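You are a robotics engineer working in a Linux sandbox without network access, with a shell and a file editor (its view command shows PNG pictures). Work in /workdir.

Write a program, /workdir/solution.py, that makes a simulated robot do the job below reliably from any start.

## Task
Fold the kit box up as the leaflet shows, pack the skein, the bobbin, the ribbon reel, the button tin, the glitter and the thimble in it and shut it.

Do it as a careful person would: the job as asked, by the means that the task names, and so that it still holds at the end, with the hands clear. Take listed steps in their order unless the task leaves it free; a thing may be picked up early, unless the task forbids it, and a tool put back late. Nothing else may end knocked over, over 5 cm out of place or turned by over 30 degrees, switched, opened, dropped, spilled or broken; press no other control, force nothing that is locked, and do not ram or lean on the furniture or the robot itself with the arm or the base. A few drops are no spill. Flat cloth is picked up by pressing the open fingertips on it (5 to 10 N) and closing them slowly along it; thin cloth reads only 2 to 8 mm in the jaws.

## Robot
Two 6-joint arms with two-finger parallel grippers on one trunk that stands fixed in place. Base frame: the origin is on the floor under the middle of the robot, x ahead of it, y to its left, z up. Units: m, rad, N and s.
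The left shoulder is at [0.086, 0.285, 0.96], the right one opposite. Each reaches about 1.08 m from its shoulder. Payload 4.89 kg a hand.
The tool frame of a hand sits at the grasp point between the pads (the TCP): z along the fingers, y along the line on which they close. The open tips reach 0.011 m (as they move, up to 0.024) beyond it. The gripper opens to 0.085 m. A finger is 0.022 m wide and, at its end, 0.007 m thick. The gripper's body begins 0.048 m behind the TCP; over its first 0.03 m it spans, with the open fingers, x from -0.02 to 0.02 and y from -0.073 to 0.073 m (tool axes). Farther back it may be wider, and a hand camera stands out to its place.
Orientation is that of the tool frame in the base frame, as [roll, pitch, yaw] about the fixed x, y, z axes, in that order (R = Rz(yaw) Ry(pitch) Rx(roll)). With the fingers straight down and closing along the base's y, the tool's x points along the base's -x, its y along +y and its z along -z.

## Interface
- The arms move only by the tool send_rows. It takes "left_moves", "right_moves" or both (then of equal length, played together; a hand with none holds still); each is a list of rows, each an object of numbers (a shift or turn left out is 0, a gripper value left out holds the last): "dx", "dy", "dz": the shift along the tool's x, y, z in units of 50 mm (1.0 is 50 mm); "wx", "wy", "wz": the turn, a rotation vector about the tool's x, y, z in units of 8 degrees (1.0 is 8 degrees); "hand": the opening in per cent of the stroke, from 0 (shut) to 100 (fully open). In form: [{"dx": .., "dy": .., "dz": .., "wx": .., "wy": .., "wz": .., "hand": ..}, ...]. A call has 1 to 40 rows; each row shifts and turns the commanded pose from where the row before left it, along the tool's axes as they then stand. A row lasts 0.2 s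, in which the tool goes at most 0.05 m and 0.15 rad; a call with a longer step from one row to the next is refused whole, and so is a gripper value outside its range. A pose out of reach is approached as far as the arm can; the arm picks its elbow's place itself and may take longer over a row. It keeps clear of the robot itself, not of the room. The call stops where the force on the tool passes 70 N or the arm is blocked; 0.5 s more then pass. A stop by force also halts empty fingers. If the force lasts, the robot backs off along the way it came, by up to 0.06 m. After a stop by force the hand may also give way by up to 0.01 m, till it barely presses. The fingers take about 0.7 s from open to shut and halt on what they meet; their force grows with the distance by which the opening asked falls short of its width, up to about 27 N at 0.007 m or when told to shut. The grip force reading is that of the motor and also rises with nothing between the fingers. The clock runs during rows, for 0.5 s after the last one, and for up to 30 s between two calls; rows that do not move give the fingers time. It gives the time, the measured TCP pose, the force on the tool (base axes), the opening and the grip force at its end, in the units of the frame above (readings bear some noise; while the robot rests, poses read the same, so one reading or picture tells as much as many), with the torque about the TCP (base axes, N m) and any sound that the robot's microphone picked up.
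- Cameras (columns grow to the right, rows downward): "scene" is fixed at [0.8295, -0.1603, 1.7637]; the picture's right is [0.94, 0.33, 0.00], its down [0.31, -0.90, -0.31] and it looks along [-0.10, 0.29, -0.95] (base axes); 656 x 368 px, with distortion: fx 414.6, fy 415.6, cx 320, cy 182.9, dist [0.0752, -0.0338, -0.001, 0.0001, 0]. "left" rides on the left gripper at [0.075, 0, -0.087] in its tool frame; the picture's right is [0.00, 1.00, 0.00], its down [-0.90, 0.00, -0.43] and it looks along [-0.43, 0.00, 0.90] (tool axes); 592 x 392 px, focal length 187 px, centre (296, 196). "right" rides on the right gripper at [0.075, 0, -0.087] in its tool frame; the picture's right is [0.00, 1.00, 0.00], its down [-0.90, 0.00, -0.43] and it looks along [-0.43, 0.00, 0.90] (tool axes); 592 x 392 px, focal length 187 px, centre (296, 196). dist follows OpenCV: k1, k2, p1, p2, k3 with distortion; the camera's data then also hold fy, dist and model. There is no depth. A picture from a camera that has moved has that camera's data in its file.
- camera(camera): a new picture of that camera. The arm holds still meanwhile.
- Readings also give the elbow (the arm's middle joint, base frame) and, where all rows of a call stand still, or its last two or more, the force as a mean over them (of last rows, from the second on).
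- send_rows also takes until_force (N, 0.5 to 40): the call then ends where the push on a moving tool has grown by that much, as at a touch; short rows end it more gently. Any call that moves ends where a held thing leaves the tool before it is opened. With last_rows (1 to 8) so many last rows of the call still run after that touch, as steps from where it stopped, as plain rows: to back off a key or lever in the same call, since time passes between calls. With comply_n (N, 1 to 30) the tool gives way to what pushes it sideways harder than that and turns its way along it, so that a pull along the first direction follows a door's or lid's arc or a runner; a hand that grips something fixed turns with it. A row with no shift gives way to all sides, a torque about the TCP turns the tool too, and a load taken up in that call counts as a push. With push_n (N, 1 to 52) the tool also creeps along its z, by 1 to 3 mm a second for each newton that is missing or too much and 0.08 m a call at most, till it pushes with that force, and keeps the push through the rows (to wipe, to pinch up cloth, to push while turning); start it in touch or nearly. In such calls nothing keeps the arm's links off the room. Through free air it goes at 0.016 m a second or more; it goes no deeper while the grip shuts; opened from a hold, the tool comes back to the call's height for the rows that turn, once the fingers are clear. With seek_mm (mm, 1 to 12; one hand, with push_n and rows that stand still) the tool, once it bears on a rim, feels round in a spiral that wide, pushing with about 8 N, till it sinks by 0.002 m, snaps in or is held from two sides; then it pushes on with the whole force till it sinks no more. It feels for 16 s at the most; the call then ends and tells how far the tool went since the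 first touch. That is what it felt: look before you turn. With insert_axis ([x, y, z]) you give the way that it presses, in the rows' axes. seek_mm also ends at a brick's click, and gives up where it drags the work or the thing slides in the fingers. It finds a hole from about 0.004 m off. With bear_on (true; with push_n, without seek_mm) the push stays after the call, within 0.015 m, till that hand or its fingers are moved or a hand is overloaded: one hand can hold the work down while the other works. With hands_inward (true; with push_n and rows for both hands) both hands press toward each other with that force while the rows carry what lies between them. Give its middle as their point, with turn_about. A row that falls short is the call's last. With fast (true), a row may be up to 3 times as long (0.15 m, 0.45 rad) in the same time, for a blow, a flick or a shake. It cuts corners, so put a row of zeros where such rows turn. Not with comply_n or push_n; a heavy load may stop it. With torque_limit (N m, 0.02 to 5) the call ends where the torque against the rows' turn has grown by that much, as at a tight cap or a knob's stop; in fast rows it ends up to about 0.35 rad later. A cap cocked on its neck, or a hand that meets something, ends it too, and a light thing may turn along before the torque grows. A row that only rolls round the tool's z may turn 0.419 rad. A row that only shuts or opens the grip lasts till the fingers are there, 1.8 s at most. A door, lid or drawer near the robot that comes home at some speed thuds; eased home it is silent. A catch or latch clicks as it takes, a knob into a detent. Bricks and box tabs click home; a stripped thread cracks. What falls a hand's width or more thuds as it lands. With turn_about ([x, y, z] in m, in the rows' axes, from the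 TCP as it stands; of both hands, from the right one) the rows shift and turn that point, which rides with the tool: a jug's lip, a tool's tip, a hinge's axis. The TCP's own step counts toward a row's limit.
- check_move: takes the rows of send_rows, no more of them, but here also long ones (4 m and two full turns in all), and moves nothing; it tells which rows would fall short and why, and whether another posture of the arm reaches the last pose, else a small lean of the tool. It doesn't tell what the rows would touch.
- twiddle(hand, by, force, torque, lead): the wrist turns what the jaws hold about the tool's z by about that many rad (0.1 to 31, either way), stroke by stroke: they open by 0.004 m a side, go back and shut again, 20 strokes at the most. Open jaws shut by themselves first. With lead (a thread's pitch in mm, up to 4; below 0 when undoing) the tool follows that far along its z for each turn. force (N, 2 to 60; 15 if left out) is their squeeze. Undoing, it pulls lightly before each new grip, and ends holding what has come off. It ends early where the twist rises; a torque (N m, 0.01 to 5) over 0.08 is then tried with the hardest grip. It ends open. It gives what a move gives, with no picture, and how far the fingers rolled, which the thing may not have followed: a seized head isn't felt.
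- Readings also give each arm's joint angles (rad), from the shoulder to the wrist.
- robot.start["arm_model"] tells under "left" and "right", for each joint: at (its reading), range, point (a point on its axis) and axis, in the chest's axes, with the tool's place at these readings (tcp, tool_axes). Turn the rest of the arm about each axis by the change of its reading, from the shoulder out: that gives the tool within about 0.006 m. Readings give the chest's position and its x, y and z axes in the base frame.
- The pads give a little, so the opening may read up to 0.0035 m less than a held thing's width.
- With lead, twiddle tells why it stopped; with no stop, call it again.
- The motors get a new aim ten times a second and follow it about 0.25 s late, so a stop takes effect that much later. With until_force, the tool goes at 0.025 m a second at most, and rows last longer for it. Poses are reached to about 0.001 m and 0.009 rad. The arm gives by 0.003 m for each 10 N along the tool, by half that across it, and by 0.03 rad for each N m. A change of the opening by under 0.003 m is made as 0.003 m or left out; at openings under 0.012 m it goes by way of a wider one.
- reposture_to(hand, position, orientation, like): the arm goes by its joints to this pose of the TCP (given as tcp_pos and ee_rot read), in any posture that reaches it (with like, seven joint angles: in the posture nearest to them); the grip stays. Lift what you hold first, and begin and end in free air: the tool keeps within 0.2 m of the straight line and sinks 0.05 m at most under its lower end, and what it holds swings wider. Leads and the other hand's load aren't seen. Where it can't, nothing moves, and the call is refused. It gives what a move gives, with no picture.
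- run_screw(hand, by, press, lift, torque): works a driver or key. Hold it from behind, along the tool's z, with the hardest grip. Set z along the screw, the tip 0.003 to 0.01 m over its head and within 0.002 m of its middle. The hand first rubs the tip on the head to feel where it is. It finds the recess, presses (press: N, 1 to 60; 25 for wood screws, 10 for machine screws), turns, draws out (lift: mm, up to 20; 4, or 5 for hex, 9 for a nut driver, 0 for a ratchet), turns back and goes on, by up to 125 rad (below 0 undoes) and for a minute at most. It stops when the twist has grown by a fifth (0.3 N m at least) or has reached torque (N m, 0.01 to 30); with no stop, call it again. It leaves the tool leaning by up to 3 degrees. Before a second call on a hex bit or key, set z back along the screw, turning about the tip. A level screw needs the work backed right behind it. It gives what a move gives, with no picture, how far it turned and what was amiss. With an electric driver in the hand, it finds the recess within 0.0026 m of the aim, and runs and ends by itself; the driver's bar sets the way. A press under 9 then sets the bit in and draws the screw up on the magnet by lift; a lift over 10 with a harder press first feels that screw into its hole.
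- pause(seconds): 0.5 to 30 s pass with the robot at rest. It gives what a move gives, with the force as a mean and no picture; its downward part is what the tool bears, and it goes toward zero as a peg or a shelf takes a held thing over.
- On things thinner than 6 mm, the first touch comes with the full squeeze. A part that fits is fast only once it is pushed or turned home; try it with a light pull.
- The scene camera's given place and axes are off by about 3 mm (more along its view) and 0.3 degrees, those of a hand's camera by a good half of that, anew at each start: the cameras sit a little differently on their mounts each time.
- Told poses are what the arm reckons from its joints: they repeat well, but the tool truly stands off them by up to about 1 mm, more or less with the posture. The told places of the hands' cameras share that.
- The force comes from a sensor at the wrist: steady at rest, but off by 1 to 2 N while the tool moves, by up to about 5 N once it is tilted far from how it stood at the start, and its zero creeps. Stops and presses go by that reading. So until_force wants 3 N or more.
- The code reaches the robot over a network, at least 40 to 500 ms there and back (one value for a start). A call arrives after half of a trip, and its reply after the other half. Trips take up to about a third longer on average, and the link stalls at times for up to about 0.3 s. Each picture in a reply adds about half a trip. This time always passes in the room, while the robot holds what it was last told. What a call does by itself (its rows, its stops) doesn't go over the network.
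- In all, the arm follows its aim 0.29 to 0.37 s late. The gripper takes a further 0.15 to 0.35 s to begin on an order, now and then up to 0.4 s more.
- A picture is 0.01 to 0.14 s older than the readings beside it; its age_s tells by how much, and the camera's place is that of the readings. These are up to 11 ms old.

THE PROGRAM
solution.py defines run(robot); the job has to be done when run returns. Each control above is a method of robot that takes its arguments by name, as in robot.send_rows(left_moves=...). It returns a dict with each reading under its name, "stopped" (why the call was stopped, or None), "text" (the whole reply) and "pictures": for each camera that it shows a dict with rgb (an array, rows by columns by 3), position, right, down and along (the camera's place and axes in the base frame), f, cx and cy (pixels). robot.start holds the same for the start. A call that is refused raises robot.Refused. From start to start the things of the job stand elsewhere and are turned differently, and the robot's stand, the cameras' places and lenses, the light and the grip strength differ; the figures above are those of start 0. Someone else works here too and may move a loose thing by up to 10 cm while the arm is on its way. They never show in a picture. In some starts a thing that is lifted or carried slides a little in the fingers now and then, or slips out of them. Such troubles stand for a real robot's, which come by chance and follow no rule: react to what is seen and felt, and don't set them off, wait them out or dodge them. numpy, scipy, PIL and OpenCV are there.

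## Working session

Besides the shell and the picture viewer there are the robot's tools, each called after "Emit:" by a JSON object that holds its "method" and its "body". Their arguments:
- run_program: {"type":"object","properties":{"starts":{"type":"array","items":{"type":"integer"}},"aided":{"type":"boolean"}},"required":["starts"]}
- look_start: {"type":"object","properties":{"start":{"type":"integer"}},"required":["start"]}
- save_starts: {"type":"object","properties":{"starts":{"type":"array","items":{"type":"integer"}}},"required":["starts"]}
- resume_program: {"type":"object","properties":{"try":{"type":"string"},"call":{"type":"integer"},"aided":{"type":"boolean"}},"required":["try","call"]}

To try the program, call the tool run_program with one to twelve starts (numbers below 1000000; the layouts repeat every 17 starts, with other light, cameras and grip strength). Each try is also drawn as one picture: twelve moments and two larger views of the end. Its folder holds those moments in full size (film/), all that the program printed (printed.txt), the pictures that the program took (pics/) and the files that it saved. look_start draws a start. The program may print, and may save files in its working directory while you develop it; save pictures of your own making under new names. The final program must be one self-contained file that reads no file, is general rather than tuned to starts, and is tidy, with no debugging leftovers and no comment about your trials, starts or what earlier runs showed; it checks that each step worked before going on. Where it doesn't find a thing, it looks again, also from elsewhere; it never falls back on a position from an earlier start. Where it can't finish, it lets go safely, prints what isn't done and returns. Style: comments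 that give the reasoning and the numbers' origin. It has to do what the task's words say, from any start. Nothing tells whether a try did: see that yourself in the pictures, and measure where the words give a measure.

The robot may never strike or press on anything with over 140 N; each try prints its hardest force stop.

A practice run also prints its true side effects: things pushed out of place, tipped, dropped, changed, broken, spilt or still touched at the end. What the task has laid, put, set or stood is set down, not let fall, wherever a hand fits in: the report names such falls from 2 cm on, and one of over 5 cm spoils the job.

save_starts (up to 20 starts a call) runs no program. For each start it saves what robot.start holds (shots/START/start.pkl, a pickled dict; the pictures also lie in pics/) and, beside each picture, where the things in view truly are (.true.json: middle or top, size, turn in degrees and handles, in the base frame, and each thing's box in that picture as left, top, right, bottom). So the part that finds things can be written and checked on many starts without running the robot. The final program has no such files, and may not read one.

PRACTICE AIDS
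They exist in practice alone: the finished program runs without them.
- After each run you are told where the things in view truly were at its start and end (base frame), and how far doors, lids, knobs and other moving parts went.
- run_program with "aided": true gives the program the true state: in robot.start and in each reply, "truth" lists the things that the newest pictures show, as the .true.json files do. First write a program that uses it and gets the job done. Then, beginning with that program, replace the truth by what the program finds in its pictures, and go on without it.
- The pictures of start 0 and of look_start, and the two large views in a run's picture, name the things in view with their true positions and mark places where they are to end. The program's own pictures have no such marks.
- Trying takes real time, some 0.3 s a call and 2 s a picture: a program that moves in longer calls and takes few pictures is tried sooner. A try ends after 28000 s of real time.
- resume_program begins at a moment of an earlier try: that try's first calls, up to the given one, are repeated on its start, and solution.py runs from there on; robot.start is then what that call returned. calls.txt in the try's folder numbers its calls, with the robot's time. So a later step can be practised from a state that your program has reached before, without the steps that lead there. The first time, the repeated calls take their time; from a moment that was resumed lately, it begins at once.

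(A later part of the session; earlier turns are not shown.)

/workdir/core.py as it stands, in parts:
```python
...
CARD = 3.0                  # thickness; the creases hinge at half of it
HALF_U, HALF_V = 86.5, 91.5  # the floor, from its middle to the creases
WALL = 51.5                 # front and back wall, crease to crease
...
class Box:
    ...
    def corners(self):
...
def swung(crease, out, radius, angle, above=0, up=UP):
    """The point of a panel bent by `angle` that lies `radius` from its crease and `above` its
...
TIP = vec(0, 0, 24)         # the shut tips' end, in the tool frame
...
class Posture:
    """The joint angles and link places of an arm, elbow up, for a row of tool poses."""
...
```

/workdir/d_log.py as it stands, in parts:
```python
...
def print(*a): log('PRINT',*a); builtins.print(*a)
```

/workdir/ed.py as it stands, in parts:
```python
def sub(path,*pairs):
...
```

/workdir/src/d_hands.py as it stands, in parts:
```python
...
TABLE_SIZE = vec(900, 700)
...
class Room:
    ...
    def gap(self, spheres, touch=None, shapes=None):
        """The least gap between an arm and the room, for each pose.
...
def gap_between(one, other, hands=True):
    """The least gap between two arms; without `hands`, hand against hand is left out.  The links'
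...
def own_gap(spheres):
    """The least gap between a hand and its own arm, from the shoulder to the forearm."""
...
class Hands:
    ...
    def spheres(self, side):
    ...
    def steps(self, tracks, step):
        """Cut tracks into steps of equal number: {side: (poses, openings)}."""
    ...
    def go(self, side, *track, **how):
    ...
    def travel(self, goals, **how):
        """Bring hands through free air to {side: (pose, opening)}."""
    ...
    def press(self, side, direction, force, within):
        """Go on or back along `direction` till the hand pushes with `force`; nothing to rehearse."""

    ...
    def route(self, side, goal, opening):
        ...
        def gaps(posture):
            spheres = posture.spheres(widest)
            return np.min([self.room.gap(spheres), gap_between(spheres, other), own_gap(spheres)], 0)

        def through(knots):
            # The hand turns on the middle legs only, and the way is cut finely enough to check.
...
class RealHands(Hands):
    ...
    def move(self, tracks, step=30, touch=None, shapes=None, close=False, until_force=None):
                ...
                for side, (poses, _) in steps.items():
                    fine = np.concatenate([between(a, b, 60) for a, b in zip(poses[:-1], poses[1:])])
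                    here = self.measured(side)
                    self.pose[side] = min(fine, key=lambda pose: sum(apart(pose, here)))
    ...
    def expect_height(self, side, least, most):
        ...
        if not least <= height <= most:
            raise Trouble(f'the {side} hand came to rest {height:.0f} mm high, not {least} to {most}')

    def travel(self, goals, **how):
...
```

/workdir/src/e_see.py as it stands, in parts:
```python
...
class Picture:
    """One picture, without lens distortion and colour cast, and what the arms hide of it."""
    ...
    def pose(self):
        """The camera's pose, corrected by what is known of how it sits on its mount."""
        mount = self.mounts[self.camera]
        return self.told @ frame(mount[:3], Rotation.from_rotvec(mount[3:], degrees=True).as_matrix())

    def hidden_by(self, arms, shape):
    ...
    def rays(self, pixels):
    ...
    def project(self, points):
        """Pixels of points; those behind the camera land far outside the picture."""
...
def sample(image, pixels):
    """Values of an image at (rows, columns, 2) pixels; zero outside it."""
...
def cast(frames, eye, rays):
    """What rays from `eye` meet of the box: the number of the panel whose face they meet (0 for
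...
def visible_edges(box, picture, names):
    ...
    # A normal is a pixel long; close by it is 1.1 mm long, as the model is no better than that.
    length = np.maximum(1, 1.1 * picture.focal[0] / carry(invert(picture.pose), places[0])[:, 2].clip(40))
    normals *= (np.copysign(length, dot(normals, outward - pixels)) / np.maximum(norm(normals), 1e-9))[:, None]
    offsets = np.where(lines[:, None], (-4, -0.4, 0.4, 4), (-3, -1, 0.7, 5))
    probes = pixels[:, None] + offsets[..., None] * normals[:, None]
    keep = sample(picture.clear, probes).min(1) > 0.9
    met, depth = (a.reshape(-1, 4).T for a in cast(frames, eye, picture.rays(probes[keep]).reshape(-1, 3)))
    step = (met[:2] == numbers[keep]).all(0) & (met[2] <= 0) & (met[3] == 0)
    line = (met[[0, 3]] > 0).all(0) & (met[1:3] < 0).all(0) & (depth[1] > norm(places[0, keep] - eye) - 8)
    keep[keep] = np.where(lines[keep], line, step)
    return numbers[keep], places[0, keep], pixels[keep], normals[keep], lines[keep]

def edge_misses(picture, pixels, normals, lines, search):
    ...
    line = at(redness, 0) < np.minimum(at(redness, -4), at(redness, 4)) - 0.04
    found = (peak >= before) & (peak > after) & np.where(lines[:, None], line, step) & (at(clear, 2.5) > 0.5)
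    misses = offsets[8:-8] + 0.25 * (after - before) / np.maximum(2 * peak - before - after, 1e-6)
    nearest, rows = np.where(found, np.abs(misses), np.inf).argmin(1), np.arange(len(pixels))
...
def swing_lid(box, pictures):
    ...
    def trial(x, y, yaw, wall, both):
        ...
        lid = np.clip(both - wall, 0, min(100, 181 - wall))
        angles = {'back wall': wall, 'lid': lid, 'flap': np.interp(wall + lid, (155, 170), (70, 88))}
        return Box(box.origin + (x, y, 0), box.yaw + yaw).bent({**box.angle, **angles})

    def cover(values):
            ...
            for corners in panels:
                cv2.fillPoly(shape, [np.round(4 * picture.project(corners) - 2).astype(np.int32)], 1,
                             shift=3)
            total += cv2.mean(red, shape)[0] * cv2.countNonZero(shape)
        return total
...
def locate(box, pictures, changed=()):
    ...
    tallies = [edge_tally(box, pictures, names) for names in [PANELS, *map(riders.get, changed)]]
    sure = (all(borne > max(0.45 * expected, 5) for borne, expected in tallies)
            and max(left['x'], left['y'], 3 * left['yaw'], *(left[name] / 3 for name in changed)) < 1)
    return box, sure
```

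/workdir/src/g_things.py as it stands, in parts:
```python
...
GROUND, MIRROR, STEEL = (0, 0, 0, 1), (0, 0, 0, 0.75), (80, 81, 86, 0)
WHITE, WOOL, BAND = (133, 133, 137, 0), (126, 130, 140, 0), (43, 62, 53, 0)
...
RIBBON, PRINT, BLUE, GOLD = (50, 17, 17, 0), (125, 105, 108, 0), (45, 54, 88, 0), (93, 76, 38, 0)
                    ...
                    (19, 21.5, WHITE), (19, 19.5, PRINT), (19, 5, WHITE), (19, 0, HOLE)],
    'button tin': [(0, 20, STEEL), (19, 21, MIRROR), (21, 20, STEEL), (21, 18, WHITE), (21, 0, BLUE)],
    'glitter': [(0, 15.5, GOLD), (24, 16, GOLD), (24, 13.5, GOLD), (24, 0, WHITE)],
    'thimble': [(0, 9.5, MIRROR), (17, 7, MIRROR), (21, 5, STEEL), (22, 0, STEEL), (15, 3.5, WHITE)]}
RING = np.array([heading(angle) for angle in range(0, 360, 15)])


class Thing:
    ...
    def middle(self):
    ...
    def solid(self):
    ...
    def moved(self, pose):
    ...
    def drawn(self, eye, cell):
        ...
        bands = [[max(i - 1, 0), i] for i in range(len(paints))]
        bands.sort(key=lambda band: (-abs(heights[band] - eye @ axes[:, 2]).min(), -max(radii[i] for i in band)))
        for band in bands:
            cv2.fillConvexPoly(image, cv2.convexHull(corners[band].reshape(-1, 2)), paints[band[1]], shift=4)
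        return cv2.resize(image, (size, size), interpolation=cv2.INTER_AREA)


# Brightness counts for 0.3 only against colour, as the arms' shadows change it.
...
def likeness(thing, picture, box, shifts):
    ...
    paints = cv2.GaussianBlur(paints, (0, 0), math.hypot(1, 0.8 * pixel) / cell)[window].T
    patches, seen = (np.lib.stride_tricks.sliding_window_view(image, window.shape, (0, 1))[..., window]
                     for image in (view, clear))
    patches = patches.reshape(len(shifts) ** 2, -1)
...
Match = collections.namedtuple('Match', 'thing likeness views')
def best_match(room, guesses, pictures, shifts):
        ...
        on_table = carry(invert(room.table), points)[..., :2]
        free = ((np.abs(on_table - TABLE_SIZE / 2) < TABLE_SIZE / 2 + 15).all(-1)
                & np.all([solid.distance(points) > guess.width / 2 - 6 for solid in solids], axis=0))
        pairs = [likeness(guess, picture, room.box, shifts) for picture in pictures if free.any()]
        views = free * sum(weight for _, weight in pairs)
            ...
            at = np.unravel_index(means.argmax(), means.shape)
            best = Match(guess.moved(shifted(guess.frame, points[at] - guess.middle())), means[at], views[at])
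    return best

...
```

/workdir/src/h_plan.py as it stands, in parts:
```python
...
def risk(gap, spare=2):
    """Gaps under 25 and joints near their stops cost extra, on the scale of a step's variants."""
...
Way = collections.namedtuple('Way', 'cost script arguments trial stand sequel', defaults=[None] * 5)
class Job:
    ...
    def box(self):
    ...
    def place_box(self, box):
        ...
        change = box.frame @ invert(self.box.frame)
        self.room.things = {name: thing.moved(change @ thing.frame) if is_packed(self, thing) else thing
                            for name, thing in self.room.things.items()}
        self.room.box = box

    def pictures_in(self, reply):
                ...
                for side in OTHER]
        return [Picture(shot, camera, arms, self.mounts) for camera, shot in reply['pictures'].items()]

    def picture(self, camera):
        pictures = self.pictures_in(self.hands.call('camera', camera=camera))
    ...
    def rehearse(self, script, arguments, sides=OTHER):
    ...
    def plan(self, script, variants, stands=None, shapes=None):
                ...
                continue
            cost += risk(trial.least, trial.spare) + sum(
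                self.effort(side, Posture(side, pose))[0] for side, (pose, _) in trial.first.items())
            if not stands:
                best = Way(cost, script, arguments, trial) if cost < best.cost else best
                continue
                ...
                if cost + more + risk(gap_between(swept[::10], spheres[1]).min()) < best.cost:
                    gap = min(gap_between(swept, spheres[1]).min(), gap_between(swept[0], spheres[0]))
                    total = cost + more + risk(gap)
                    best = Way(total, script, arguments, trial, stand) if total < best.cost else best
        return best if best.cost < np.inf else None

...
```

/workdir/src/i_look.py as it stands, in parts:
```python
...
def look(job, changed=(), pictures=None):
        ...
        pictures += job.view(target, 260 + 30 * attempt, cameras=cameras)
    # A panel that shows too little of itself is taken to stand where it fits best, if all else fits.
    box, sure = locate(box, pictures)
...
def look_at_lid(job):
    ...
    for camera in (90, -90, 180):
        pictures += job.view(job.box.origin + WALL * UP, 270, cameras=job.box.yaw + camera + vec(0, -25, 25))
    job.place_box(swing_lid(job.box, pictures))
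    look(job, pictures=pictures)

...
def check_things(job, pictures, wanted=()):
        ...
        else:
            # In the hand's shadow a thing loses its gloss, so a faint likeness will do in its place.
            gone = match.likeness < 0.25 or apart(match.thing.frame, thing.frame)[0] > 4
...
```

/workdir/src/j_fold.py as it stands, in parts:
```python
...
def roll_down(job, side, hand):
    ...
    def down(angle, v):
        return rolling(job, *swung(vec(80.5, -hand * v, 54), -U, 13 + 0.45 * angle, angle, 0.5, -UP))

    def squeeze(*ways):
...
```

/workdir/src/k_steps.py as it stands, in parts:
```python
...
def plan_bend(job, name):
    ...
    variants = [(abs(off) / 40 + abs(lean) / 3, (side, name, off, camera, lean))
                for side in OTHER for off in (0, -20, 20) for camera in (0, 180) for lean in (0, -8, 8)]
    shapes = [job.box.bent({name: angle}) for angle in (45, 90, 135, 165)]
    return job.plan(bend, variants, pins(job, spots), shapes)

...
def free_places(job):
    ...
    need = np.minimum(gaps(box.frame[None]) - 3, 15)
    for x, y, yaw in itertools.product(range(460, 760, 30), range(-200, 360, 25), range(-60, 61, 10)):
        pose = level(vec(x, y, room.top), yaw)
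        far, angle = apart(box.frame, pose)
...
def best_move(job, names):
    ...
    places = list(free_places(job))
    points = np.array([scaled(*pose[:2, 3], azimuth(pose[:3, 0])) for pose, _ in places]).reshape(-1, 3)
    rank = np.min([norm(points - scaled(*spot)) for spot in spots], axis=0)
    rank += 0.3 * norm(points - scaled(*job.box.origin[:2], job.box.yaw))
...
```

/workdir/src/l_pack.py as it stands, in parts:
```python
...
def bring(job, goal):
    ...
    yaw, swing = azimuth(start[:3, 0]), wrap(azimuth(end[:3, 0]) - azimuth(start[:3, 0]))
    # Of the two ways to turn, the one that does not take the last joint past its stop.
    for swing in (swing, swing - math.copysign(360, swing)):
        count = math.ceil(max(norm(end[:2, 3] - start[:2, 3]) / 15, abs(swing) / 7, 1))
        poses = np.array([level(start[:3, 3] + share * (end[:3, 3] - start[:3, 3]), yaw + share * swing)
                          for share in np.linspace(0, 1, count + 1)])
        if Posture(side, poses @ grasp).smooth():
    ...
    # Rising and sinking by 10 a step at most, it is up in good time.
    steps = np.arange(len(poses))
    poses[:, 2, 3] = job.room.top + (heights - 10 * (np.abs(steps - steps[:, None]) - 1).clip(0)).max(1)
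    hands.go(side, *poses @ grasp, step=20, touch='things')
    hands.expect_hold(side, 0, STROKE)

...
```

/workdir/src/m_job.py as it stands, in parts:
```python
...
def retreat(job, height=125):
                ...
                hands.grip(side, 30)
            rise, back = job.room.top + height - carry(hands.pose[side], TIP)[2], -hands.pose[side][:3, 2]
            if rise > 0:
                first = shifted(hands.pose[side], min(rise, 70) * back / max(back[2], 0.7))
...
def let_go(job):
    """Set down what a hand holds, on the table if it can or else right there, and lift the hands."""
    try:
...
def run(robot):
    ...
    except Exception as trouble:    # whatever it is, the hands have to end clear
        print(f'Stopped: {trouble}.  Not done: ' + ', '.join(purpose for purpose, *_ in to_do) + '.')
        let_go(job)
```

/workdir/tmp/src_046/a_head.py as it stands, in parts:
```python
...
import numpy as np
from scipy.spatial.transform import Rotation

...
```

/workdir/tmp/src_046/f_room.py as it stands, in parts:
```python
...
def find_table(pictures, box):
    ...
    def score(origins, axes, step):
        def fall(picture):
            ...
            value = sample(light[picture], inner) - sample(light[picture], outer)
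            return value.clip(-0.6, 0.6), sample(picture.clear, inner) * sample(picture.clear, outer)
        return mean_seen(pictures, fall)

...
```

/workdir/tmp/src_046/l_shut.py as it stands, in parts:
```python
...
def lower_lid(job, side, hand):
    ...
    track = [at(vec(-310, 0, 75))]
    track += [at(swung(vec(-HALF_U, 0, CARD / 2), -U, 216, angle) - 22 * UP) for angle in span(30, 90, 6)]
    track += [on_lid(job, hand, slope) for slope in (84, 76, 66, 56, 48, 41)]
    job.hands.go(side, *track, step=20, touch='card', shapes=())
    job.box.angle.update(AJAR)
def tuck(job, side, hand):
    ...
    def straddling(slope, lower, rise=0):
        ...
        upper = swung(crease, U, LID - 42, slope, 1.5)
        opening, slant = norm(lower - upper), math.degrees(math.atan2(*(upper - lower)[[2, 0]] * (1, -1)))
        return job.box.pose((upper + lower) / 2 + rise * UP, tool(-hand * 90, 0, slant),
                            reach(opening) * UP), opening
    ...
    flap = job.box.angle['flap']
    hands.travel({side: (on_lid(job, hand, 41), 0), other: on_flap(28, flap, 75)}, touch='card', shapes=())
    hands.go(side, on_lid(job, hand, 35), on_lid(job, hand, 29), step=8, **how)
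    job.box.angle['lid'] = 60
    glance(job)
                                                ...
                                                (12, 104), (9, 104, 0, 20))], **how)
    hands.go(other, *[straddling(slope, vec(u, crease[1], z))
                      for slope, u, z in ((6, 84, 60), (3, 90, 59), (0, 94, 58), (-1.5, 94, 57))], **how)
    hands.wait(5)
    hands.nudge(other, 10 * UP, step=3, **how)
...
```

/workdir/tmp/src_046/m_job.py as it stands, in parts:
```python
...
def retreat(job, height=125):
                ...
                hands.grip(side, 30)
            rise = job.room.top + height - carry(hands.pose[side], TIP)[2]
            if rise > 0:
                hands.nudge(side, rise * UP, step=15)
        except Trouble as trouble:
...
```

```bash
cd /workdir && cat > e.py <<'EOF'
from ed import *
sub('src/d_hands.py',
'''"""Go on or back along `direction` till the hand pushes with `force`; nothing to rehearse."""''','''"""Go on or back along `direction` till the push is `force`; nothing to rehearse."""''',
"""            return np.min([self.room.gap(spheres), gap_between(spheres, other), own_gap(spheres)], 0)
""","""            return np.min([self.room.gap(spheres), gap_between(spheres, other), own_gap(spheres)],
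                          axis=0)
""",
"""                    fine = np.concatenate([between(a, b, 60) for a, b in zip(poses[:-1], poses[1:])])
""","""                    fine = np.concatenate([between(*ends, 60) for ends in zip(poses, poses[1:])])
""",
"f'the {side} hand came to rest {height:.0f} mm high, not {least} to {most}'","f'the {side} hand rests {height:.0f} mm high, not {least} to {most}'")
sub('src/e_see.py',
"""        mount = self.mounts[self.camera]
        return self.told @ frame(mount[:3], Rotation.from_rotvec(mount[3:], degrees=True).as_matrix())
""","""        shift, twist = np.split(self.mounts[self.camera], 2)
        return self.told @ frame(shift, Rotation.from_rotvec(twist, degrees=True).as_matrix())
""",
"""    length = np.maximum(1, 1.1 * picture.focal[0] / carry(invert(picture.pose), places[0])[:, 2].clip(40))
    normals *= (np.copysign(length, dot(normals, outward - pixels)) / np.maximum(norm(normals), 1e-9))[:, None]
""","""    ahead = carry(invert(picture.pose), places[0])[:, 2].clip(40)
    length = np.maximum(1, 1.1 * picture.focal[0] / ahead) / np.maximum(norm(normals), 1e-9)
    normals *= np.copysign(length, dot(normals, outward - pixels))[:, None]
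""",
"""    met, depth = (a.reshape(-1, 4).T for a in cast(frames, eye, picture.rays(probes[keep]).reshape(-1, 3)))
""","""    rays = picture.rays(probes[keep]).reshape(-1, 3)
    met, depth = (values.reshape(-1, 4).T for values in cast(frames, eye, rays))
""",
"""    line = (met[[0, 3]] > 0).all(0) & (met[1:3] < 0).all(0) & (depth[1] > norm(places[0, keep] - eye) - 8)
""","""    in_front = depth[1] > norm(places[0, keep] - eye) - 8
    line = (met[[0, 3]] > 0).all(0) & (met[1:3] < 0).all(0) & in_front
""",
"""    found = (peak >= before) & (peak > after) & np.where(lines[:, None], line, step) & (at(clear, 2.5) > 0.5)
""","""    found = ((peak >= before) & (peak > after) & np.where(lines[:, None], line, step)
             & (at(clear, 2.5) > 0.5))
""",
"""        angles = {'back wall': wall, 'lid': lid, 'flap': np.interp(wall + lid, (155, 170), (70, 88))}
""","""        flap = np.interp(wall + lid, (155, 170), (70, 88))
        angles = {'back wall': wall, 'lid': lid, 'flap': flap}
""",
"""                cv2.fillPoly(shape, [np.round(4 * picture.project(corners) - 2).astype(np.int32)], 1,
                             shift=3)
""","""                eighths = np.round(4 * picture.project(corners) - 2).astype(np.int32)
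                cv2.fillPoly(shape, [eighths], 1, shift=3)
""",
"""    sure = (all(borne > max(0.45 * expected, 5) for borne, expected in tallies)
            and max(left['x'], left['y'], 3 * left['yaw'], *(left[name] / 3 for name in changed)) < 1)
    return box, sure
""","""    # Well enough: half of the edges are seen, the place is good to 1 and each angle to 3.
    error = max(left['x'], left['y'], 3 * left['yaw'], *(left[name] / 3 for name in changed))
    return box, error < 1 and all(borne > max(0.45 * expected, 5) for borne, expected in tallies)
""")
sub('src/f_room.py',"""            return value.clip(-0.6, 0.6), sample(picture.clear, inner) * sample(picture.clear, outer)
""","""            clear = sample(picture.clear, inner) * sample(picture.clear, outer)
            return value.clip(-0.6, 0.6), clear
""")
sub('src/g_things.py',"""    'button tin': [(0, 20, STEEL), (19, 21, MIRROR), (21, 20, STEEL), (21, 18, WHITE), (21, 0, BLUE)],
""","""    'button tin': [(0, 20, STEEL), (19, 21, MIRROR), (21, 20, STEEL), (21, 18, WHITE),
                   (21, 0, BLUE)],
""","""    'thimble': [(0, 9.5, MIRROR), (17, 7, MIRROR), (21, 5, STEEL), (22, 0, STEEL), (15, 3.5, WHITE)]}
""","""    'thimble': [(0, 9.5, MIRROR), (17, 7, MIRROR), (21, 5, STEEL), (22, 0, STEEL),
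                (15, 3.5, WHITE)]}      # the last band stands for the highlight on its dome
""",
"""        bands.sort(key=lambda band: (-abs(heights[band] - eye @ axes[:, 2]).min(), -max(radii[i] for i in band)))
        for band in bands:
            cv2.fillConvexPoly(image, cv2.convexHull(corners[band].reshape(-1, 2)), paints[band[1]], shift=4)
""","""        bands.sort(key=lambda band: (-abs(heights[band] - eye @ axes[:, 2]).min(),
                                     -max(radii[i] for i in band)))
        for band in bands:
            hull = cv2.convexHull(corners[band].reshape(-1, 2))
            cv2.fillConvexPoly(image, hull, paints[band[1]], shift=4)
""",
"""    patches, seen = (np.lib.stride_tricks.sliding_window_view(image, window.shape, (0, 1))[..., window]
""","""    patches, seen = (sliding_window_view(image, window.shape, (0, 1))[..., window]
""",
"""        free = ((np.abs(on_table - TABLE_SIZE / 2) < TABLE_SIZE / 2 + 15).all(-1)
                & np.all([solid.distance(points) > guess.width / 2 - 6 for solid in solids], axis=0))
""","""        gaps = np.min([solid.distance(points) for solid in solids], axis=0) - guess.width / 2
        free = (np.abs(on_table - TABLE_SIZE / 2) < TABLE_SIZE / 2 + 15).all(-1) & (gaps > -6)
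""",
"""            best = Match(guess.moved(shifted(guess.frame, points[at] - guess.middle())), means[at], views[at])
""","""            thing = guess.moved(shifted(guess.frame, points[at] - guess.middle()))
            best = Match(thing, means[at], views[at])
""")
sub('src/a_head.py',"from scipy.spatial","from numpy.lib.stride_tricks import sliding_window_view\nfrom scipy.spatial")
sub('src/h_plan.py',"""        self.room.things = {name: thing.moved(change @ thing.frame) if is_packed(self, thing) else thing
                            for name, thing in self.room.things.items()}
""","""        for name, thing in self.room.things.items():
            if is_packed(self, thing):
                self.room.things[name] = thing.moved(change @ thing.frame)
""",
"""        return [Picture(shot, camera, arms, self.mounts) for camera, shot in reply['pictures'].items()]
""","""        return [Picture(shot, camera, arms, self.mounts)
                for camera, shot in reply['pictures'].items()]
""",
"""            cost += risk(trial.least, trial.spare) + sum(
                self.effort(side, Posture(side, pose))[0] for side, (pose, _) in trial.first.items())
""","""            cost += risk(trial.least, trial.spare)
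            for side, (pose, _) in trial.first.items():
                cost += self.effort(side, Posture(side, pose))[0]
""",
"""                    gap = min(gap_between(swept, spheres[1]).min(), gap_between(swept[0], spheres[0]))
                    total = cost + more + risk(gap)
                    best = Way(total, script, arguments, trial, stand) if total < best.cost else best
""","""                    total = cost + more + risk(min(gap_between(swept, spheres[1]).min(),
                                                   gap_between(swept[0], spheres[0])))
                    if total < best.cost:
                        best = Way(total, script, arguments, trial, stand)
""")
sub('src/i_look.py',"    # A panel that shows too little of itself is taken to stand where it fits best, if all else fits.","    # A panel that shows too little of itself is taken to stand where it fits best, if the rest fits.".replace("is taken to stand where it fits best, if the rest fits","is put where it fits best, if all else fits"),
"""        pictures += job.view(job.box.origin + WALL * UP, 270, cameras=job.box.yaw + camera + vec(0, -25, 25))
""","""        pictures += job.view(job.box.origin + WALL * UP, 270,
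                             cameras=job.box.yaw + camera + vec(0, -25, 25))
""","            # In the hand's shadow a thing loses its gloss, so a faint likeness will do in its place.","            # A thing loses its gloss in the hand's shadow, so in its place a faint likeness does.")
sub('src/j_fold.py',"""        return rolling(job, *swung(vec(80.5, -hand * v, 54), -U, 13 + 0.45 * angle, angle, 0.5, -UP))
""","""        crease = vec(80.5, -hand * v, 54)
        return rolling(job, *swung(crease, -U, 13 + 0.45 * angle, angle, 0.5, -UP))
""")
sub('src/k_steps.py',"""                for side in OTHER for off in (0, -20, 20) for camera in (0, 180) for lean in (0, -8, 8)]
""","""                for side in OTHER for off in (0, -20, 20) for camera in (0, 180)
                for lean in (0, -8, 8)]
""","""    for x, y, yaw in itertools.product(range(460, 760, 30), range(-200, 360, 25), range(-60, 61, 10)):
""","""    within_reach = range(460, 760, 30), range(-200, 360, 25), range(-60, 61, 10)
    for x, y, yaw in itertools.product(*within_reach):
""","""    points = np.array([scaled(*pose[:2, 3], azimuth(pose[:3, 0])) for pose, _ in places]).reshape(-1, 3)
""","""    points = np.reshape([scaled(*pose[:2, 3], azimuth(pose[:3, 0])) for pose, _ in places], (-1, 3))
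""")
sub('src/l_pack.py',"""        poses = np.array([level(start[:3, 3] + share * (end[:3, 3] - start[:3, 3]), yaw + share * swing)
""","""        poses = np.array([level(start[:3, 3] + share * shift, yaw + share * swing)
""","""        count = math.ceil(max(norm(end[:2, 3] - start[:2, 3]) / 15, abs(swing) / 7, 1))
""","""        count = math.ceil(max(norm(shift[:2]) / 15, abs(swing) / 7, 1))
""","""    # Of the two ways to turn,""","""    shift = end[:3, 3] - start[:3, 3]
    # Of the two ways to turn,""",
"""    steps = np.arange(len(poses))
    poses[:, 2, 3] = job.room.top + (heights - 10 * (np.abs(steps - steps[:, None]) - 1).clip(0)).max(1)
""","""    steps = np.arange(len(poses))
    slopes = 10 * (np.abs(steps - steps[:, None]) - 1).clip(0)
    poses[:, 2, 3] = job.room.top + (heights - slopes).max(1)
""")
sub('src/l_shut.py',"""    track += [at(swung(vec(-HALF_U, 0, CARD / 2), -U, 216, angle) - 22 * UP) for angle in span(30, 90, 6)]
""","""    track += [at(swung(vec(-HALF_U, 0, CARD / 2), -U, 216, angle) - 22 * UP)
              for angle in span(30, 90, 6)]
""","""        opening, slant = norm(lower - upper), math.degrees(math.atan2(*(upper - lower)[[2, 0]] * (1, -1)))
""","""        u, _, z = lower - upper
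        opening, slant = math.hypot(u, z), math.degrees(math.atan2(-z, u))
""","""    hands.travel({side: (on_lid(job, hand, 41), 0), other: on_flap(28, flap, 75)}, touch='card', shapes=())
""","""    hands.travel({side: (on_lid(job, hand, 41), 0), other: on_flap(28, flap, 75)},
                 touch='card', shapes=())
""","""    hands.go(other, *[straddling(slope, vec(u, crease[1], z))
                      for slope, u, z in ((6, 84, 60), (3, 90, 59), (0, 94, 58), (-1.5, 94, 57))], **how)
""","""    hands.go(other, *[straddling(slope, vec(u, crease[1], z)) for slope, u, z
                      in ((6, 84, 60), (3, 90, 59), (0, 94, 58), (-1.5, 94, 57))], **how)
""")
sub('src/m_job.py',"""            rise, back = job.room.top + height - carry(hands.pose[side], TIP)[2], -hands.pose[side][:3, 2]
""","""            rise = job.room.top + height - carry(hands.pose[side], TIP)[2]
            back = -hands.pose[side][:3, 2]
""",'''"""Set down what a hand holds, on the table if it can or else right there, and lift the hands."""''','''"""Set down what a hand holds, on a free place or else right there, and lift the hands."""''',
"""        print(f'Stopped: {trouble}.  Not done: ' + ', '.join(purpose for purpose, *_ in to_do) + '.')
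""","""        print(f'Stopped: {trouble}.')
        print('Not done: ' + ', '.join(purpose for purpose, *_ in to_do) + '.')
""")
EOF
python e.py; python build.py d_log.py d_run.py; awk 'length>100{print FILENAME":"FNR": "length}' src/*.py; python -c "import core"; cat build.py; grep -n "straddling(" src/l_shut.py
```

```text
import glob,sys
src=''.join(open(f).read() for f in sorted(glob.glob('/workdir/src/*.py')))
open('/workdir/core.py','w').write(src.rstrip()+'\n')
if len(sys.argv)>1:
    extra=''.join(open(f).read() for f in sys.argv[1:] if f!='final')
    open('/workdir/solution.py','w').write(src.rstrip()+'\n'+extra)
37:    def straddling(slope, lower, rise=0):
47:        return straddling(slope, swung(corner, U, depth, slope - angle, 1.5), rise)
66:    hands.go(other, *[straddling(slope, vec(u, crease[1], z)) for slope, u, z
```

Emit:
{"method": "run_program", "body": {"starts": [23,32,27,30,33,28,17,18,19,20,21,22], "aided": true}}

```text
start 23: the program ran to its end; ended at 765 s after 390 calls; force stops 0; side effects: none; picture: runs/060_start23/film.png
truly, at the start (base frame, m): kit box middle [0.659, 0.279, 0.741], turned 79.0 degrees; skein middle [0.941, 0.251, 0.756], turned 96.0 degrees; kit box inside top [0.657, 0.28, 0.743], turned 79.0 degrees; bobbin middle [1.038, 0.133, 0.753], turned -95.0 degrees; ribbon reel middle [0.964, 0.362, 0.749], turned -119.0 degrees; button tin middle [0.842, 0.073, 0.75], turned 8.0 degrees; glitter middle [0.968, 0.151, 0.752], turned -113.0 degrees; thimble middle [0.864, 0.171, 0.751], turned 88.0 degrees; kit box back wall middle [0.549, 0.301, 0.741], turned to -0.0 degrees (shut 90.0, open 0.0); kit box lid middle [0.444, 0.321, 0.741], turned to 0.0 degrees (shut 90.0, open 0.0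); kit box right lid wing middle [0.461, 0.427, 0.741], turned to 0.0 degrees (shut 90.0, open 0.0); kit box right back ear middle [0.572, 0.416, 0.741], turned to 0.0 degrees (shut 90.0, open 0.0); kit box left lid wing middle [0.42, 0.217, 0.741], turned to 0.0 degrees (shut 90.0, open 0.0); kit box left back ear middle [0.527, 0.186, 0.741], turned to 0.0 degrees (shut 90.0, open 0.0); kit box lid flap middle [0.343, 0.341, 0.741], turned to 0.0 degrees (shut 90.0, open 0.0); kit box right side middle [0.681, 0.394, 0.741], turned to 0.0 degrees (shut 90.0, open 0.0)
truly, at the end (base frame, m): kit box inside top [0.593, 0.125, 0.743], turned 88.0 degrees; kit box wall top middle [0.678, 0.121, 0.792], turned to 91.9 degrees (shut 90.0, open 0.0); kit box lid middle [0.587, 0.125, 0.792], turned to 92.5 degrees (shut 90.0, open 0.0); kit box lid flap middle [0.67, 0.122, 0.771], turned to 87.2 degrees (shut 90.0, open 0.0); kit box inner wall middle [0.674, 0.121, 0.767], turned to 87.3 degrees (shut 90.0, open 0.0); kit box front wall middle [0.681, 0.121, 0.767], turned to 89.5 degrees (shut 90.0, open 0.0); kit box right lid wing middle [0.594, 0.211, 0.772], turned to 91.8 degrees (shut 90.0, open 0.0); kit box right side middle [0.598, 0.216, 0.767], turned to 90.3 degrees (shut 90.0, open 0.0); kit box left lid wing middle [0.587, 0.038, 0.772], turned to 89.0 degrees (shut 90.0, open 0.0); kit box left side middle [0.591, 0.033, 0.767], turned to 90.3 degrees (shut 90.0, open 0.0); kit box back wall middle [0.507, 0.128, 0.767], turned to 87.7 degrees (shut 90.0, open 0.0); leaflet middle [0.718, 0.532, 0.873], turned -4.0 degrees
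truly, parts that move: kit box back wall turns from 90 (shut) to 0 (open) degrees: -0 at the start, -0.3 to 90.5 on the way, 87.7 at the end; kit box lid turns from 90 (shut) to 0 (open) degrees: 0 at the start, -3.5 to 92.5 on the way, 92.5 at the end; kit box right lid wing turns from 90 (shut) to 0 (open) degrees: 0 at the start, 0 to 158 on the way, 91.8 at the end; kit box right back ear turns from 90 (shut) to 0 (open) degrees: 0 at the start, -74.5 to 160.9 on the way, 91 at the end; kit box left lid wing turns from 90 (shut) to 0 (open) degrees: 0 at the start, -2.5 to 156.5 on the way, 89 at the end; kit box left back ear turns from 90 (shut) to 0 (open) degrees: 0 at the start, -72.2 to 162.1 on the way, 90.9 at the end; kit box lid flap turns from 90 (shut) to 0 (open) degrees: 0 at the start, 0 to 124 on the way, 87.2 at the end; kit box right side turns from 90 (shut) to 0 (open) degrees: 0 at the start, 0 to 159.7 on the way, 90.3 at the end
The box is folded, packed and shut.

start 32: the program ran to its end; ended at 903 s after 451 calls; force stops 0; side effects: none; picture: runs/060_start32/film.png
truly, at the start (base frame, m): kit box middle [0.655, 0.314, 0.741], turned 97.0 degrees; skein middle [0.968, 0.383, 0.756], turned -89.0 degrees; kit box inside top [0.653, 0.313, 0.743], turned 97.0 degrees; bobbin middle [0.866, 0.207, 0.753], turned 50.0 degrees; ribbon reel middle [0.9, 0.395, 0.749], turned -80.0 degrees; button tin middle [1.01, 0.157, 0.75], turned -26.0 degrees; glitter middle [0.871, 0.084, 0.752], turned 115.0 degrees; thimble middle [0.995, 0.098, 0.751], turned -123.0 degrees; kit box right lid wing middle [0.422, 0.394, 0.741], turned to 0.0 degrees (shut 90.0, open 0.0); kit box right back ear middle [0.531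, 0.417, 0.741], turned to 0.0 degrees (shut 90.0, open 0.0); kit box lid middle [0.437, 0.289, 0.741], turned to 0.0 degrees (shut 90.0, open 0.0); kit box back wall middle [0.544, 0.301, 0.741], turned to -0.0 degrees (shut 90.0, open 0.0); kit box lid flap middle [0.335, 0.277, 0.741], turned to 0.0 degrees (shut 90.0, open 0.0); kit box right side middle [0.642, 0.43, 0.741], turned to 0.0 degrees (shut 90.0, open 0.0); kit box left lid wing middle [0.446, 0.182, 0.741], turned to 0.0 degrees (shut 90.0, open 0.0); kit box left back ear middle [0.557, 0.185, 0.741], turned to 0.0 degrees (shut 90.0, open 0.0)
truly, at the end (base frame, m): kit box middle [0.553, 0.153, 0.741], turned 85.0 degrees; skein middle [0.556, 0.188, 0.759], turned 85.0 degrees; kit box inside top [0.552, 0.153, 0.743], turned 85.0 degrees; bobbin middle [0.604, 0.186, 0.756], turned -30.0 degrees; ribbon reel middle [0.546, 0.101, 0.752], turned -175.0 degrees; button tin middle [0.601, 0.118, 0.753], turned 15.0 degrees; glitter middle [0.51, 0.148, 0.755], turned 109.0 degrees; thimble middle [0.51, 0.2, 0.754], turned 82.0 degrees; kit box wall top middle [0.637, 0.145, 0.793], turned to 90.1 degrees (shut 90.0, open 0.0); kit box right side middle [0.561, 0.244, 0.767], turned to 90.3 degrees (shut 90.0, open 0.0); kit box inner wall middle [0.633, 0.146, 0.767], turned to 89.1 degrees (shut 90.0, open 0.0); kit box front wall middle [0.64, 0.145, 0.767], turned to 89.4 degrees (shut 90.0, open 0.0); kit box right back ear middle [0.477, 0.222, 0.767], turned to 91.9 degrees (shut 90.0, open 0.0); kit box left side middle [0.545, 0.062, 0.767], turned to 90.3 degrees (shut 90.0, open 0.0); kit box left back ear middle [0.466, 0.097, 0.767], turned to 91.2 degrees (shut 90.0, open 0.0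); kit box back wall middle [0.446, 0.162, 0.756], turned to 34.7 degrees (shut 90.0, open 0.0)
truly, parts that move: kit box right lid wing turns from 90 (shut) to 0 (open) degrees: 0 at the start, 0 to 159.4 on the way, 92.6 at the end; kit box right back ear turns from 90 (shut) to 0 (open) degrees: 0 at the start, -75.6 to 161.2 on the way, 91.9 at the end; kit box lid turns from 90 (shut) to 0 (open) degrees: 0 at the start, -1.3 to 0.6 on the way, -1 at the end; kit box back wall turns from 90 (shut) to 0 (open) degrees: -0 at the start, -0.2 to 89.1 on the way, 34.7 at the end; kit box lid flap turns from 90 (shut) to 0 (open) degrees: 0 at the start, 0 to 124.3 on the way, 71.1 at the end; kit box right side turns from 90 (shut) to 0 (open) degrees: 0 at the start, 0 to 160.1 on the way, 90.3 at the end; kit box left lid wing turns from 90 (shut) to 0 (open) degrees: 0 at the start, -0.2 to 157.4 on the way, 90 at the end; kit box left back ear turns from 90 (shut) to 0 (open) degrees: 0 at the start, -71.1 to 160 on the way, 91.2 at the end
The lid gave trouble: the right hand met nothing where it was to push
The lid stands 144 degrees open
The lid gave trouble: the right hand met nothing where it was to push
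The lid stands 144 degrees open
The lid gave trouble: the right hand met nothing where it was to push
The lid stands 145 degrees open
The lid gave trouble: the right hand met nothing where it was to push
The lid stands 145 degrees open
Stopped: the lid could not be shut.
Not done: shut the lid.

start 27: the program ran to its end; ended at 779 s after 417 calls; force stops 0; side effects: none; picture: runs/060_start27/film.png
truly, at the start (base frame, m): kit box middle [0.677, -0.132, 0.741], turned 79.0 degrees; skein middle [0.633, -0.366, 0.756], turned -123.0 degrees; kit box inside top [0.676, -0.132, 0.743], turned 79.0 degrees; bobbin middle [0.836, -0.344, 0.753], turned 66.0 degrees; ribbon reel middle [0.896, -0.304, 0.749], turned -27.0 degrees; button tin middle [0.89, -0.545, 0.75], turned -62.0 degrees; glitter middle [0.951, -0.265, 0.752], turned 12.0 degrees; thimble middle [1.037, -0.368, 0.751], turned 68.0 degrees; kit box right back ear middle [0.591, 0.005, 0.741], turned to 0.0 degrees (shut 90.0, open 0.0); kit box right lid wing middle [0.48, 0.016, 0.741], turned to 0.0 degrees (shut 90.0, open 0.0); kit box back wall middle [0.567, -0.11, 0.741], turned to -0.0 degrees (shut 90.0, open 0.0); kit box lid middle [0.462, -0.089, 0.741], turned to 0.0 degrees (shut 90.0, open 0.0); kit box right side middle [0.7, -0.017, 0.741], turned to 0.0 degrees (shut 90.0, open 0.0); kit box lid flap middle [0.362, -0.069, 0.741], turned to -0.0 degrees (shut 90.0, open 0.0); kit box left back ear middle [0.545, -0.225, 0.741], turned to 0.0 degrees (shut 90.0, open 0.0); kit box left lid wing middle [0.438, -0.193, 0.741], turned to 0.0 degrees (shut 90.0, open 0.0)
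truly, at the end (base frame, m): kit box inside top [0.645, -0.002, 0.743], turned 58.0 degrees; kit box wall top middle [0.717, -0.046, 0.792], turned to 90.8 degrees (shut 90.0, open 0.0); kit box lid middle [0.64, 0.001, 0.793], turned to 92.2 degrees (shut 90.0, open 0.0); kit box lid flap middle [0.71, -0.042, 0.772], turned to 87.5 degrees (shut 90.0, open 0.0); kit box inner wall middle [0.714, -0.044, 0.767], turned to 88.4 degrees (shut 90.0, open 0.0); kit box front wall middle [0.72, -0.048, 0.767], turned to 89.4 degrees (shut 90.0, open 0.0); kit box right lid wing middle [0.689, 0.074, 0.773], turned to 89.9 degrees (shut 90.0, open 0.0); kit box right side middle [0.694, 0.075, 0.767], turned to 90.8 degrees (shut 90.0, open 0.0); kit box left lid wing middle [0.597, -0.075, 0.773], turned to 89.5 degrees (shut 90.0, open 0.0); kit box left side middle [0.598, -0.08, 0.767], turned to 89.7 degrees (shut 90.0, open 0.0); kit box back wall middle [0.571, 0.044, 0.767], turned to 87.6 degrees (shut 90.0, open 0.0); leaflet middle [1.032, -0.046, 0.873], turned -39.0 degrees
truly, parts that move: kit box right back ear turns from 90 (shut) to 0 (open) degrees: 0 at the start, -72.2 to 161.4 on the way, 90.7 at the end; kit box right lid wing turns from 90 (shut) to 0 (open) degrees: 0 at the start, 0 to 155.2 on the way, 89.9 at the end; kit box back wall turns from 90 (shut) to 0 (open) degrees: -0 at the start, -0.1 to 90.5 on the way, 87.6 at the end; kit box lid turns from 90 (shut) to 0 (open) degrees: 0 at the start, -3.8 to 92.2 on the way, 92.2 at the end; kit box right side turns from 90 (shut) to 0 (open) degrees: 0 at the start, 0 to 159 on the way, 90.8 at the end; kit box lid flap turns from 90 (shut) to 0 (open) degrees: -0 at the start, -0 to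 124.3 on the way, 87.5 at the end; kit box left back ear turns from 90 (shut) to 0 (open) degrees: 0 at the start, -73.7 to 161.1 on the way, 90.4 at the end; kit box left lid wing turns from 90 (shut) to 0 (open) degrees: 0 at the start, 0 to 159.1 on the way, 89.5 at the end
The left wing is 83 degrees short
The button tin gave trouble: stopped in row 6 (right hand): the held thing left the tool
The box is folded, packed and shut.

start 30: the program ran to its end; ended at 784 s after 397 calls; force stops 0; side effects: none; picture: runs/060_start30/film.png
truly, at the start (base frame, m): kit box middle [0.631, -0.158, 0.741], turned 12.0 degrees; skein middle [1.062, -0.368, 0.756], turned 163.0 degrees; kit box inside top [0.631, -0.157, 0.743], turned 12.0 degrees; bobbin middle [0.964, -0.472, 0.753], turned 48.0 degrees; ribbon reel middle [0.89, -0.294, 0.749], turned -4.0 degrees; button tin middle [0.827, -0.422, 0.75], turned -144.0 degrees; glitter middle [0.931, -0.394, 0.752], turned 66.0 degrees; thimble middle [0.855, -0.537, 0.751], turned 63.0 degrees; kit box right lid wing middle [0.689, 0.082, 0.741], turned to 0.0 degrees (shut 90.0, open 0.0); kit box lid middle [0.586, 0.056, 0.741], turned to 0.0 degrees (shut 90.0, open 0.0); kit box right back ear middle [0.722, -0.025, 0.741], turned to 0.0 degrees (shut 90.0, open 0.0); kit box back wall middle [0.608, -0.049, 0.741], turned to -0.0 degrees (shut 90.0, open 0.0); kit box lid flap middle [0.564, 0.156, 0.741], turned to 0.0 degrees (shut 90.0, open 0.0); kit box left lid wing middle [0.48, 0.037, 0.741], turned to 0.0 degrees (shut 90.0, open 0.0); kit box right side middle [0.746, -0.134, 0.741], turned to 0.0 degrees (shut 90.0, open 0.0); kit box left back ear middle [0.494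, -0.073, 0.741], turned to 0.0 degrees (shut 90.0, open 0.0)
truly, at the end (base frame, m): kit box inside top [0.629, -0.084, 0.743], turned 71.0 degrees; kit box wall top middle [0.71, -0.111, 0.792], turned to 93.2 degrees (shut 90.0, open 0.0); kit box lid middle [0.624, -0.082, 0.791], turned to 93.5 degrees (shut 90.0, open 0.0); kit box inner wall middle [0.706, -0.11, 0.767], turned to 86.0 degrees (shut 90.0, open 0.0); kit box front wall middle [0.713, -0.112, 0.767], turned to 89.5 degrees (shut 90.0, open 0.0); kit box right lid wing middle [0.655, -0.001, 0.771], turned to 90.6 degrees (shut 90.0, open 0.0); kit box right side middle [0.66, 0.002, 0.767], turned to 90.5 degrees (shut 90.0, open 0.0); kit box left lid wing middle [0.599, -0.165, 0.771], turned to 90.0 degrees (shut 90.0, open 0.0); kit box left side middle [0.601, -0.171, 0.767], turned to 90.5 degrees (shut 90.0, open 0.0); kit box back wall middle [0.548, -0.056, 0.767], turned to 87.8 degrees (shut 90.0, open 0.0); leaflet middle [0.988, -0.034, 0.873], turned -49.0 degrees
truly, parts that move: kit box right lid wing turns from 90 (shut) to 0 (open) degrees: 0 at the start, 0 to 156.4 on the way, 90.6 at the end; kit box lid turns from 90 (shut) to 0 (open) degrees: 0 at the start, -0.4 to 93.5 on the way, 93.5 at the end; kit box right back ear turns from 90 (shut) to 0 (open) degrees: 0 at the start, -73.8 to 161.6 on the way, 91.6 at the end; kit box back wall turns from 90 (shut) to 0 (open) degrees: -0 at the start, -0.1 to 90.6 on the way, 87.8 at the end; kit box lid flap turns from 90 (shut) to 0 (open) degrees: 0 at the start, 0 to 122.3 on the way, 86.3 at the end; kit box left lid wing turns from 90 (shut) to 0 (open) degrees: 0 at the start, 0 to 160.7 on the way, 90 at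 the end; kit box right side turns from 90 (shut) to 0 (open) degrees: 0 at the start, 0 to 159.5 on the way, 90.5 at the end; kit box left back ear turns from 90 (shut) to 0 (open) degrees: 0 at the start, -72.7 to 160.9 on the way, 91.6 at the end
The box is folded, packed and shut.

start 33: the program ran to its end; ended at 908 s after 393 calls; force stops 0; side effects: none; picture: runs/060_start33/film.png
truly, at the start (base frame, m): kit box middle [0.617, 0.22, 0.741], turned 117.0 degrees; skein middle [0.99, 0.381, 0.756], turned 103.0 degrees; kit box inside top [0.615, 0.219, 0.743], turned 117.0 degrees; bobbin middle [0.831, 0.401, 0.753], turned 69.0 degrees; ribbon reel middle [1.043, 0.114, 0.749], turned 134.0 degrees; button tin middle [0.893, 0.241, 0.75], turned -65.0 degrees; glitter middle [0.905, 0.427, 0.752], turned -152.0 degrees; thimble middle [0.836, 0.118, 0.751], turned -77.0 degrees; leaflet middle [0.645, 0.545, 0.873], turned -1.0 degrees; kit box left back ear middle [0.571, 0.065, 0.741], turned to 0.0 degrees (shut 90.0, open 0.0); kit box left lid wing middle [0.468, 0.023, 0.741], turned to 0.0 degrees (shut 90.0, open 0.0); kit box left side middle [0.671, 0.116, 0.741], turned to 0.0 degrees (shut 90.0, open 0.0); kit box lid middle [0.422, 0.119, 0.741], turned to -0.0 degrees (shut 90.0, open 0.0); kit box back wall middle [0.517, 0.168, 0.741], turned to -0.0 degrees (shut 90.0, open 0.0); kit box lid flap middle [0.331, 0.072, 0.741], turned to 0.0 degrees (shut 90.0, open 0.0); kit box right front ear middle [0.662, 0.376, 0.741], turned to -0.0 degrees (shut 90.0, open 0.0)
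truly, at the end (base frame, m): kit box inside top [0.553, 0.201, 0.743], turned 131.0 degrees; kit box wall top middle [0.617, 0.257, 0.792], turned to 92.0 degrees (shut 90.0, open 0.0); kit box lid middle [0.549, 0.197, 0.792], turned to 92.3 degrees (shut 90.0, open 0.0); kit box inner wall middle [0.614, 0.255, 0.767], turned to 87.2 degrees (shut 90.0, open 0.0); kit box front wall middle [0.619, 0.259, 0.767], turned to 89.4 degrees (shut 90.0, open 0.0); kit box right lid wing middle [0.494, 0.265, 0.773], turned to 89.9 degrees (shut 90.0, open 0.0); kit box right side middle [0.494, 0.271, 0.767], turned to 89.7 degrees (shut 90.0, open 0.0); kit box left lid wing middle [0.608, 0.135, 0.773], turned to 92.6 degrees (shut 90.0, open 0.0); kit box left side middle [0.614, 0.133, 0.767], turned to 90.3 degrees (shut 90.0, open 0.0); kit box back wall middle [0.488, 0.144, 0.767], turned to 87.7 degrees (shut 90.0, open 0.0); leaflet middle [0.645, 0.545, 0.873], turned -1.0 degrees
truly, parts that move: kit box left back ear turns from 90 (shut) to 0 (open) degrees: 0 at the start, -74.9 to 160.3 on the way, 91.5 at the end; kit box left lid wing turns from 90 (shut) to 0 (open) degrees: 0 at the start, -0.1 to 158.7 on the way, 92.6 at the end; kit box left side turns from 90 (shut) to 0 (open) degrees: 0 at the start, 0 to 159.8 on the way, 90.3 at the end; kit box lid turns from 90 (shut) to 0 (open) degrees: -0 at the start, -0.6 to 92.3 on the way, 92.3 at the end; kit box back wall turns from 90 (shut) to 0 (open) degrees: -0 at the start, -0.1 to 90.6 on the way, 87.7 at the end; kit box lid flap turns from 90 (shut) to 0 (open) degrees: 0 at the start, 0 to 122.9 on the way, 87.4 at the end; kit box right front ear turns from 90 (shut) to 0 (open) degrees: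 -0 at the start, -74.3 to 159.9 on the way, 89.6 at the end; kit box right side turns from 90 (shut) to 0 (open) degrees: 0 at the start, 0 to 159.7 on the way, 89.7 at the end
The box is folded, packed and shut.

start 28: the program ran to its end; ended at 1011 s after 430 calls; force stops 0; side effects: none; picture: runs/060_start28/film.png
truly, at the start (base frame, m): kit box middle [0.549, 0.365, 0.741], turned 101.0 degrees; skein middle [0.895, 0.345, 0.756], turned 115.0 degrees; kit box inside top [0.548, 0.364, 0.743], turned 101.0 degrees; bobbin middle [0.79, 0.295, 0.753], turned -52.0 degrees; ribbon reel middle [0.892, 0.237, 0.749], turned -12.0 degrees; button tin middle [0.799, 0.21, 0.75], turned -106.0 degrees; glitter middle [0.895, 0.527, 0.752], turned 159.0 degrees; thimble middle [0.915, 0.421, 0.751], turned -44.0 degrees; kit box right back ear middle [0.417, 0.457, 0.741], turned to 0.0 degrees (shut 90.0, open 0.0); kit box right side middle [0.526, 0.48, 0.741], turned to 0.0 degrees (shut 90.0, open 0.0); kit box right lid wing middle [0.31, 0.426, 0.741], turned to 0.0 degrees (shut 90.0, open 0.0); kit box back wall middle [0.439, 0.343, 0.741], turned to -0.0 degrees (shut 90.0, open 0.0); leaflet middle [0.618, 0.68, 0.873], turned 0.0 degrees; kit box lid middle [0.334, 0.322, 0.741], turned to 0.0 degrees (shut 90.0, open 0.0); kit box left back ear middle [0.463, 0.228, 0.741], turned to 0.0 degrees (shut 90.0, open 0.0); kit box left side middle [0.572, 0.25, 0.741], turned to 0.0 degrees (shut 90.0, open 0.0)
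truly, at the end (base frame, m): kit box inside top [0.554, 0.352, 0.743], turned 132.0 degrees; kit box wall top middle [0.618, 0.409, 0.792], turned to 91.7 degrees (shut 90.0, open 0.0); kit box lid middle [0.551, 0.349, 0.791], turned to 93.2 degrees (shut 90.0, open 0.0); kit box inner wall middle [0.615, 0.406, 0.767], turned to 87.5 degrees (shut 90.0, open 0.0); kit box front wall middle [0.621, 0.411, 0.767], turned to 89.4 degrees (shut 90.0, open 0.0); kit box right lid wing middle [0.495, 0.415, 0.771], turned to 90.7 degrees (shut 90.0, open 0.0); kit box right side middle [0.495, 0.422, 0.767], turned to 89.6 degrees (shut 90.0, open 0.0); kit box left lid wing middle [0.61, 0.286, 0.771], turned to 90.5 degrees (shut 90.0, open 0.0); kit box left side middle [0.616, 0.285, 0.767], turned to 90.1 degrees (shut 90.0, open 0.0); kit box back wall middle [0.49, 0.295, 0.767], turned to 87.7 degrees (shut 90.0, open 0.0); leaflet middle [0.618, 0.68, 0.873], turned 0.0 degrees
truly, parts that move: kit box right back ear turns from 90 (shut) to 0 (open) degrees: 0 at the start, -75.4 to 161.2 on the way, 90.8 at the end; kit box right side turns from 90 (shut) to 0 (open) degrees: 0 at the start, 0 to 160 on the way, 89.6 at the end; kit box right lid wing turns from 90 (shut) to 0 (open) degrees: 0 at the start, 0 to 157 on the way, 90.7 at the end; kit box back wall turns from 90 (shut) to 0 (open) degrees: -0 at the start, -0.2 to 90.5 on the way, 87.7 at the end; kit box lid turns from 90 (shut) to 0 (open) degrees: 0 at the start, -0.4 to 93.2 on the way, 93.2 at the end; kit box left back ear turns from 90 (shut) to 0 (open) degrees: 0 at the start, -71.4 to 158.7 on the way, 90.9 at the end; kit box left side turns from 90 (shut) to 0 (open) degrees: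 0 at the start, 0 to 158.7 on the way, 90.1 at the end; kit box right front ear turns from 90 (shut) to 0 (open) degrees: -0 at the start, -75.5 to 161 on the way, 89.6 at the end
The right wing is 85 degrees short
The skein gave trouble: stopped in row 1 (left hand): the held thing left the tool
The box is folded, packed and shut.

start 17: the program ran to its end; ended at 993 s after 474 calls; force stops 1, the hardest at 73 N; side effects: none; picture: runs/060_start17/film.png
truly, at the start (base frame, m): kit box middle [0.626, 0.231, 0.741], turned 103.0 degrees; skein middle [1.079, 0.239, 0.756], turned -86.0 degrees; kit box inside top [0.625, 0.231, 0.743], turned 103.0 degrees; bobbin middle [0.88, 0.362, 0.753], turned 143.0 degrees; ribbon reel middle [1.035, 0.065, 0.749], turned 67.0 degrees; button tin middle [0.951, 0.15, 0.75], turned -91.0 degrees; glitter middle [0.825, 0.07, 0.752], turned -24.0 degrees; thimble middle [1.004, 0.141, 0.751], turned 42.0 degrees; kit box right back ear middle [0.491, 0.32, 0.741], turned to 0.0 degrees (shut 90.0, open 0.0); kit box right side middle [0.6, 0.345, 0.741], turned to 0.0 degrees (shut 90.0, open 0.0); kit box back wall middle [0.517, 0.206, 0.741], turned to -0.0 degrees (shut 90.0, open 0.0); leaflet middle [0.735, 0.502, 0.873], turned 2.0 degrees; kit box right lid wing middle [0.385, 0.285, 0.741], turned to 0.0 degrees (shut 90.0, open 0.0); kit box right front ear middle [0.71, 0.371, 0.741], turned to -0.0 degrees (shut 90.0, open 0.0); kit box lid middle [0.413, 0.182, 0.741], turned to 0.0 degrees (shut 90.0, open 0.0); kit box left back ear middle [0.544, 0.092, 0.741], turned to 0.0 degrees (shut 90.0, open 0.0)
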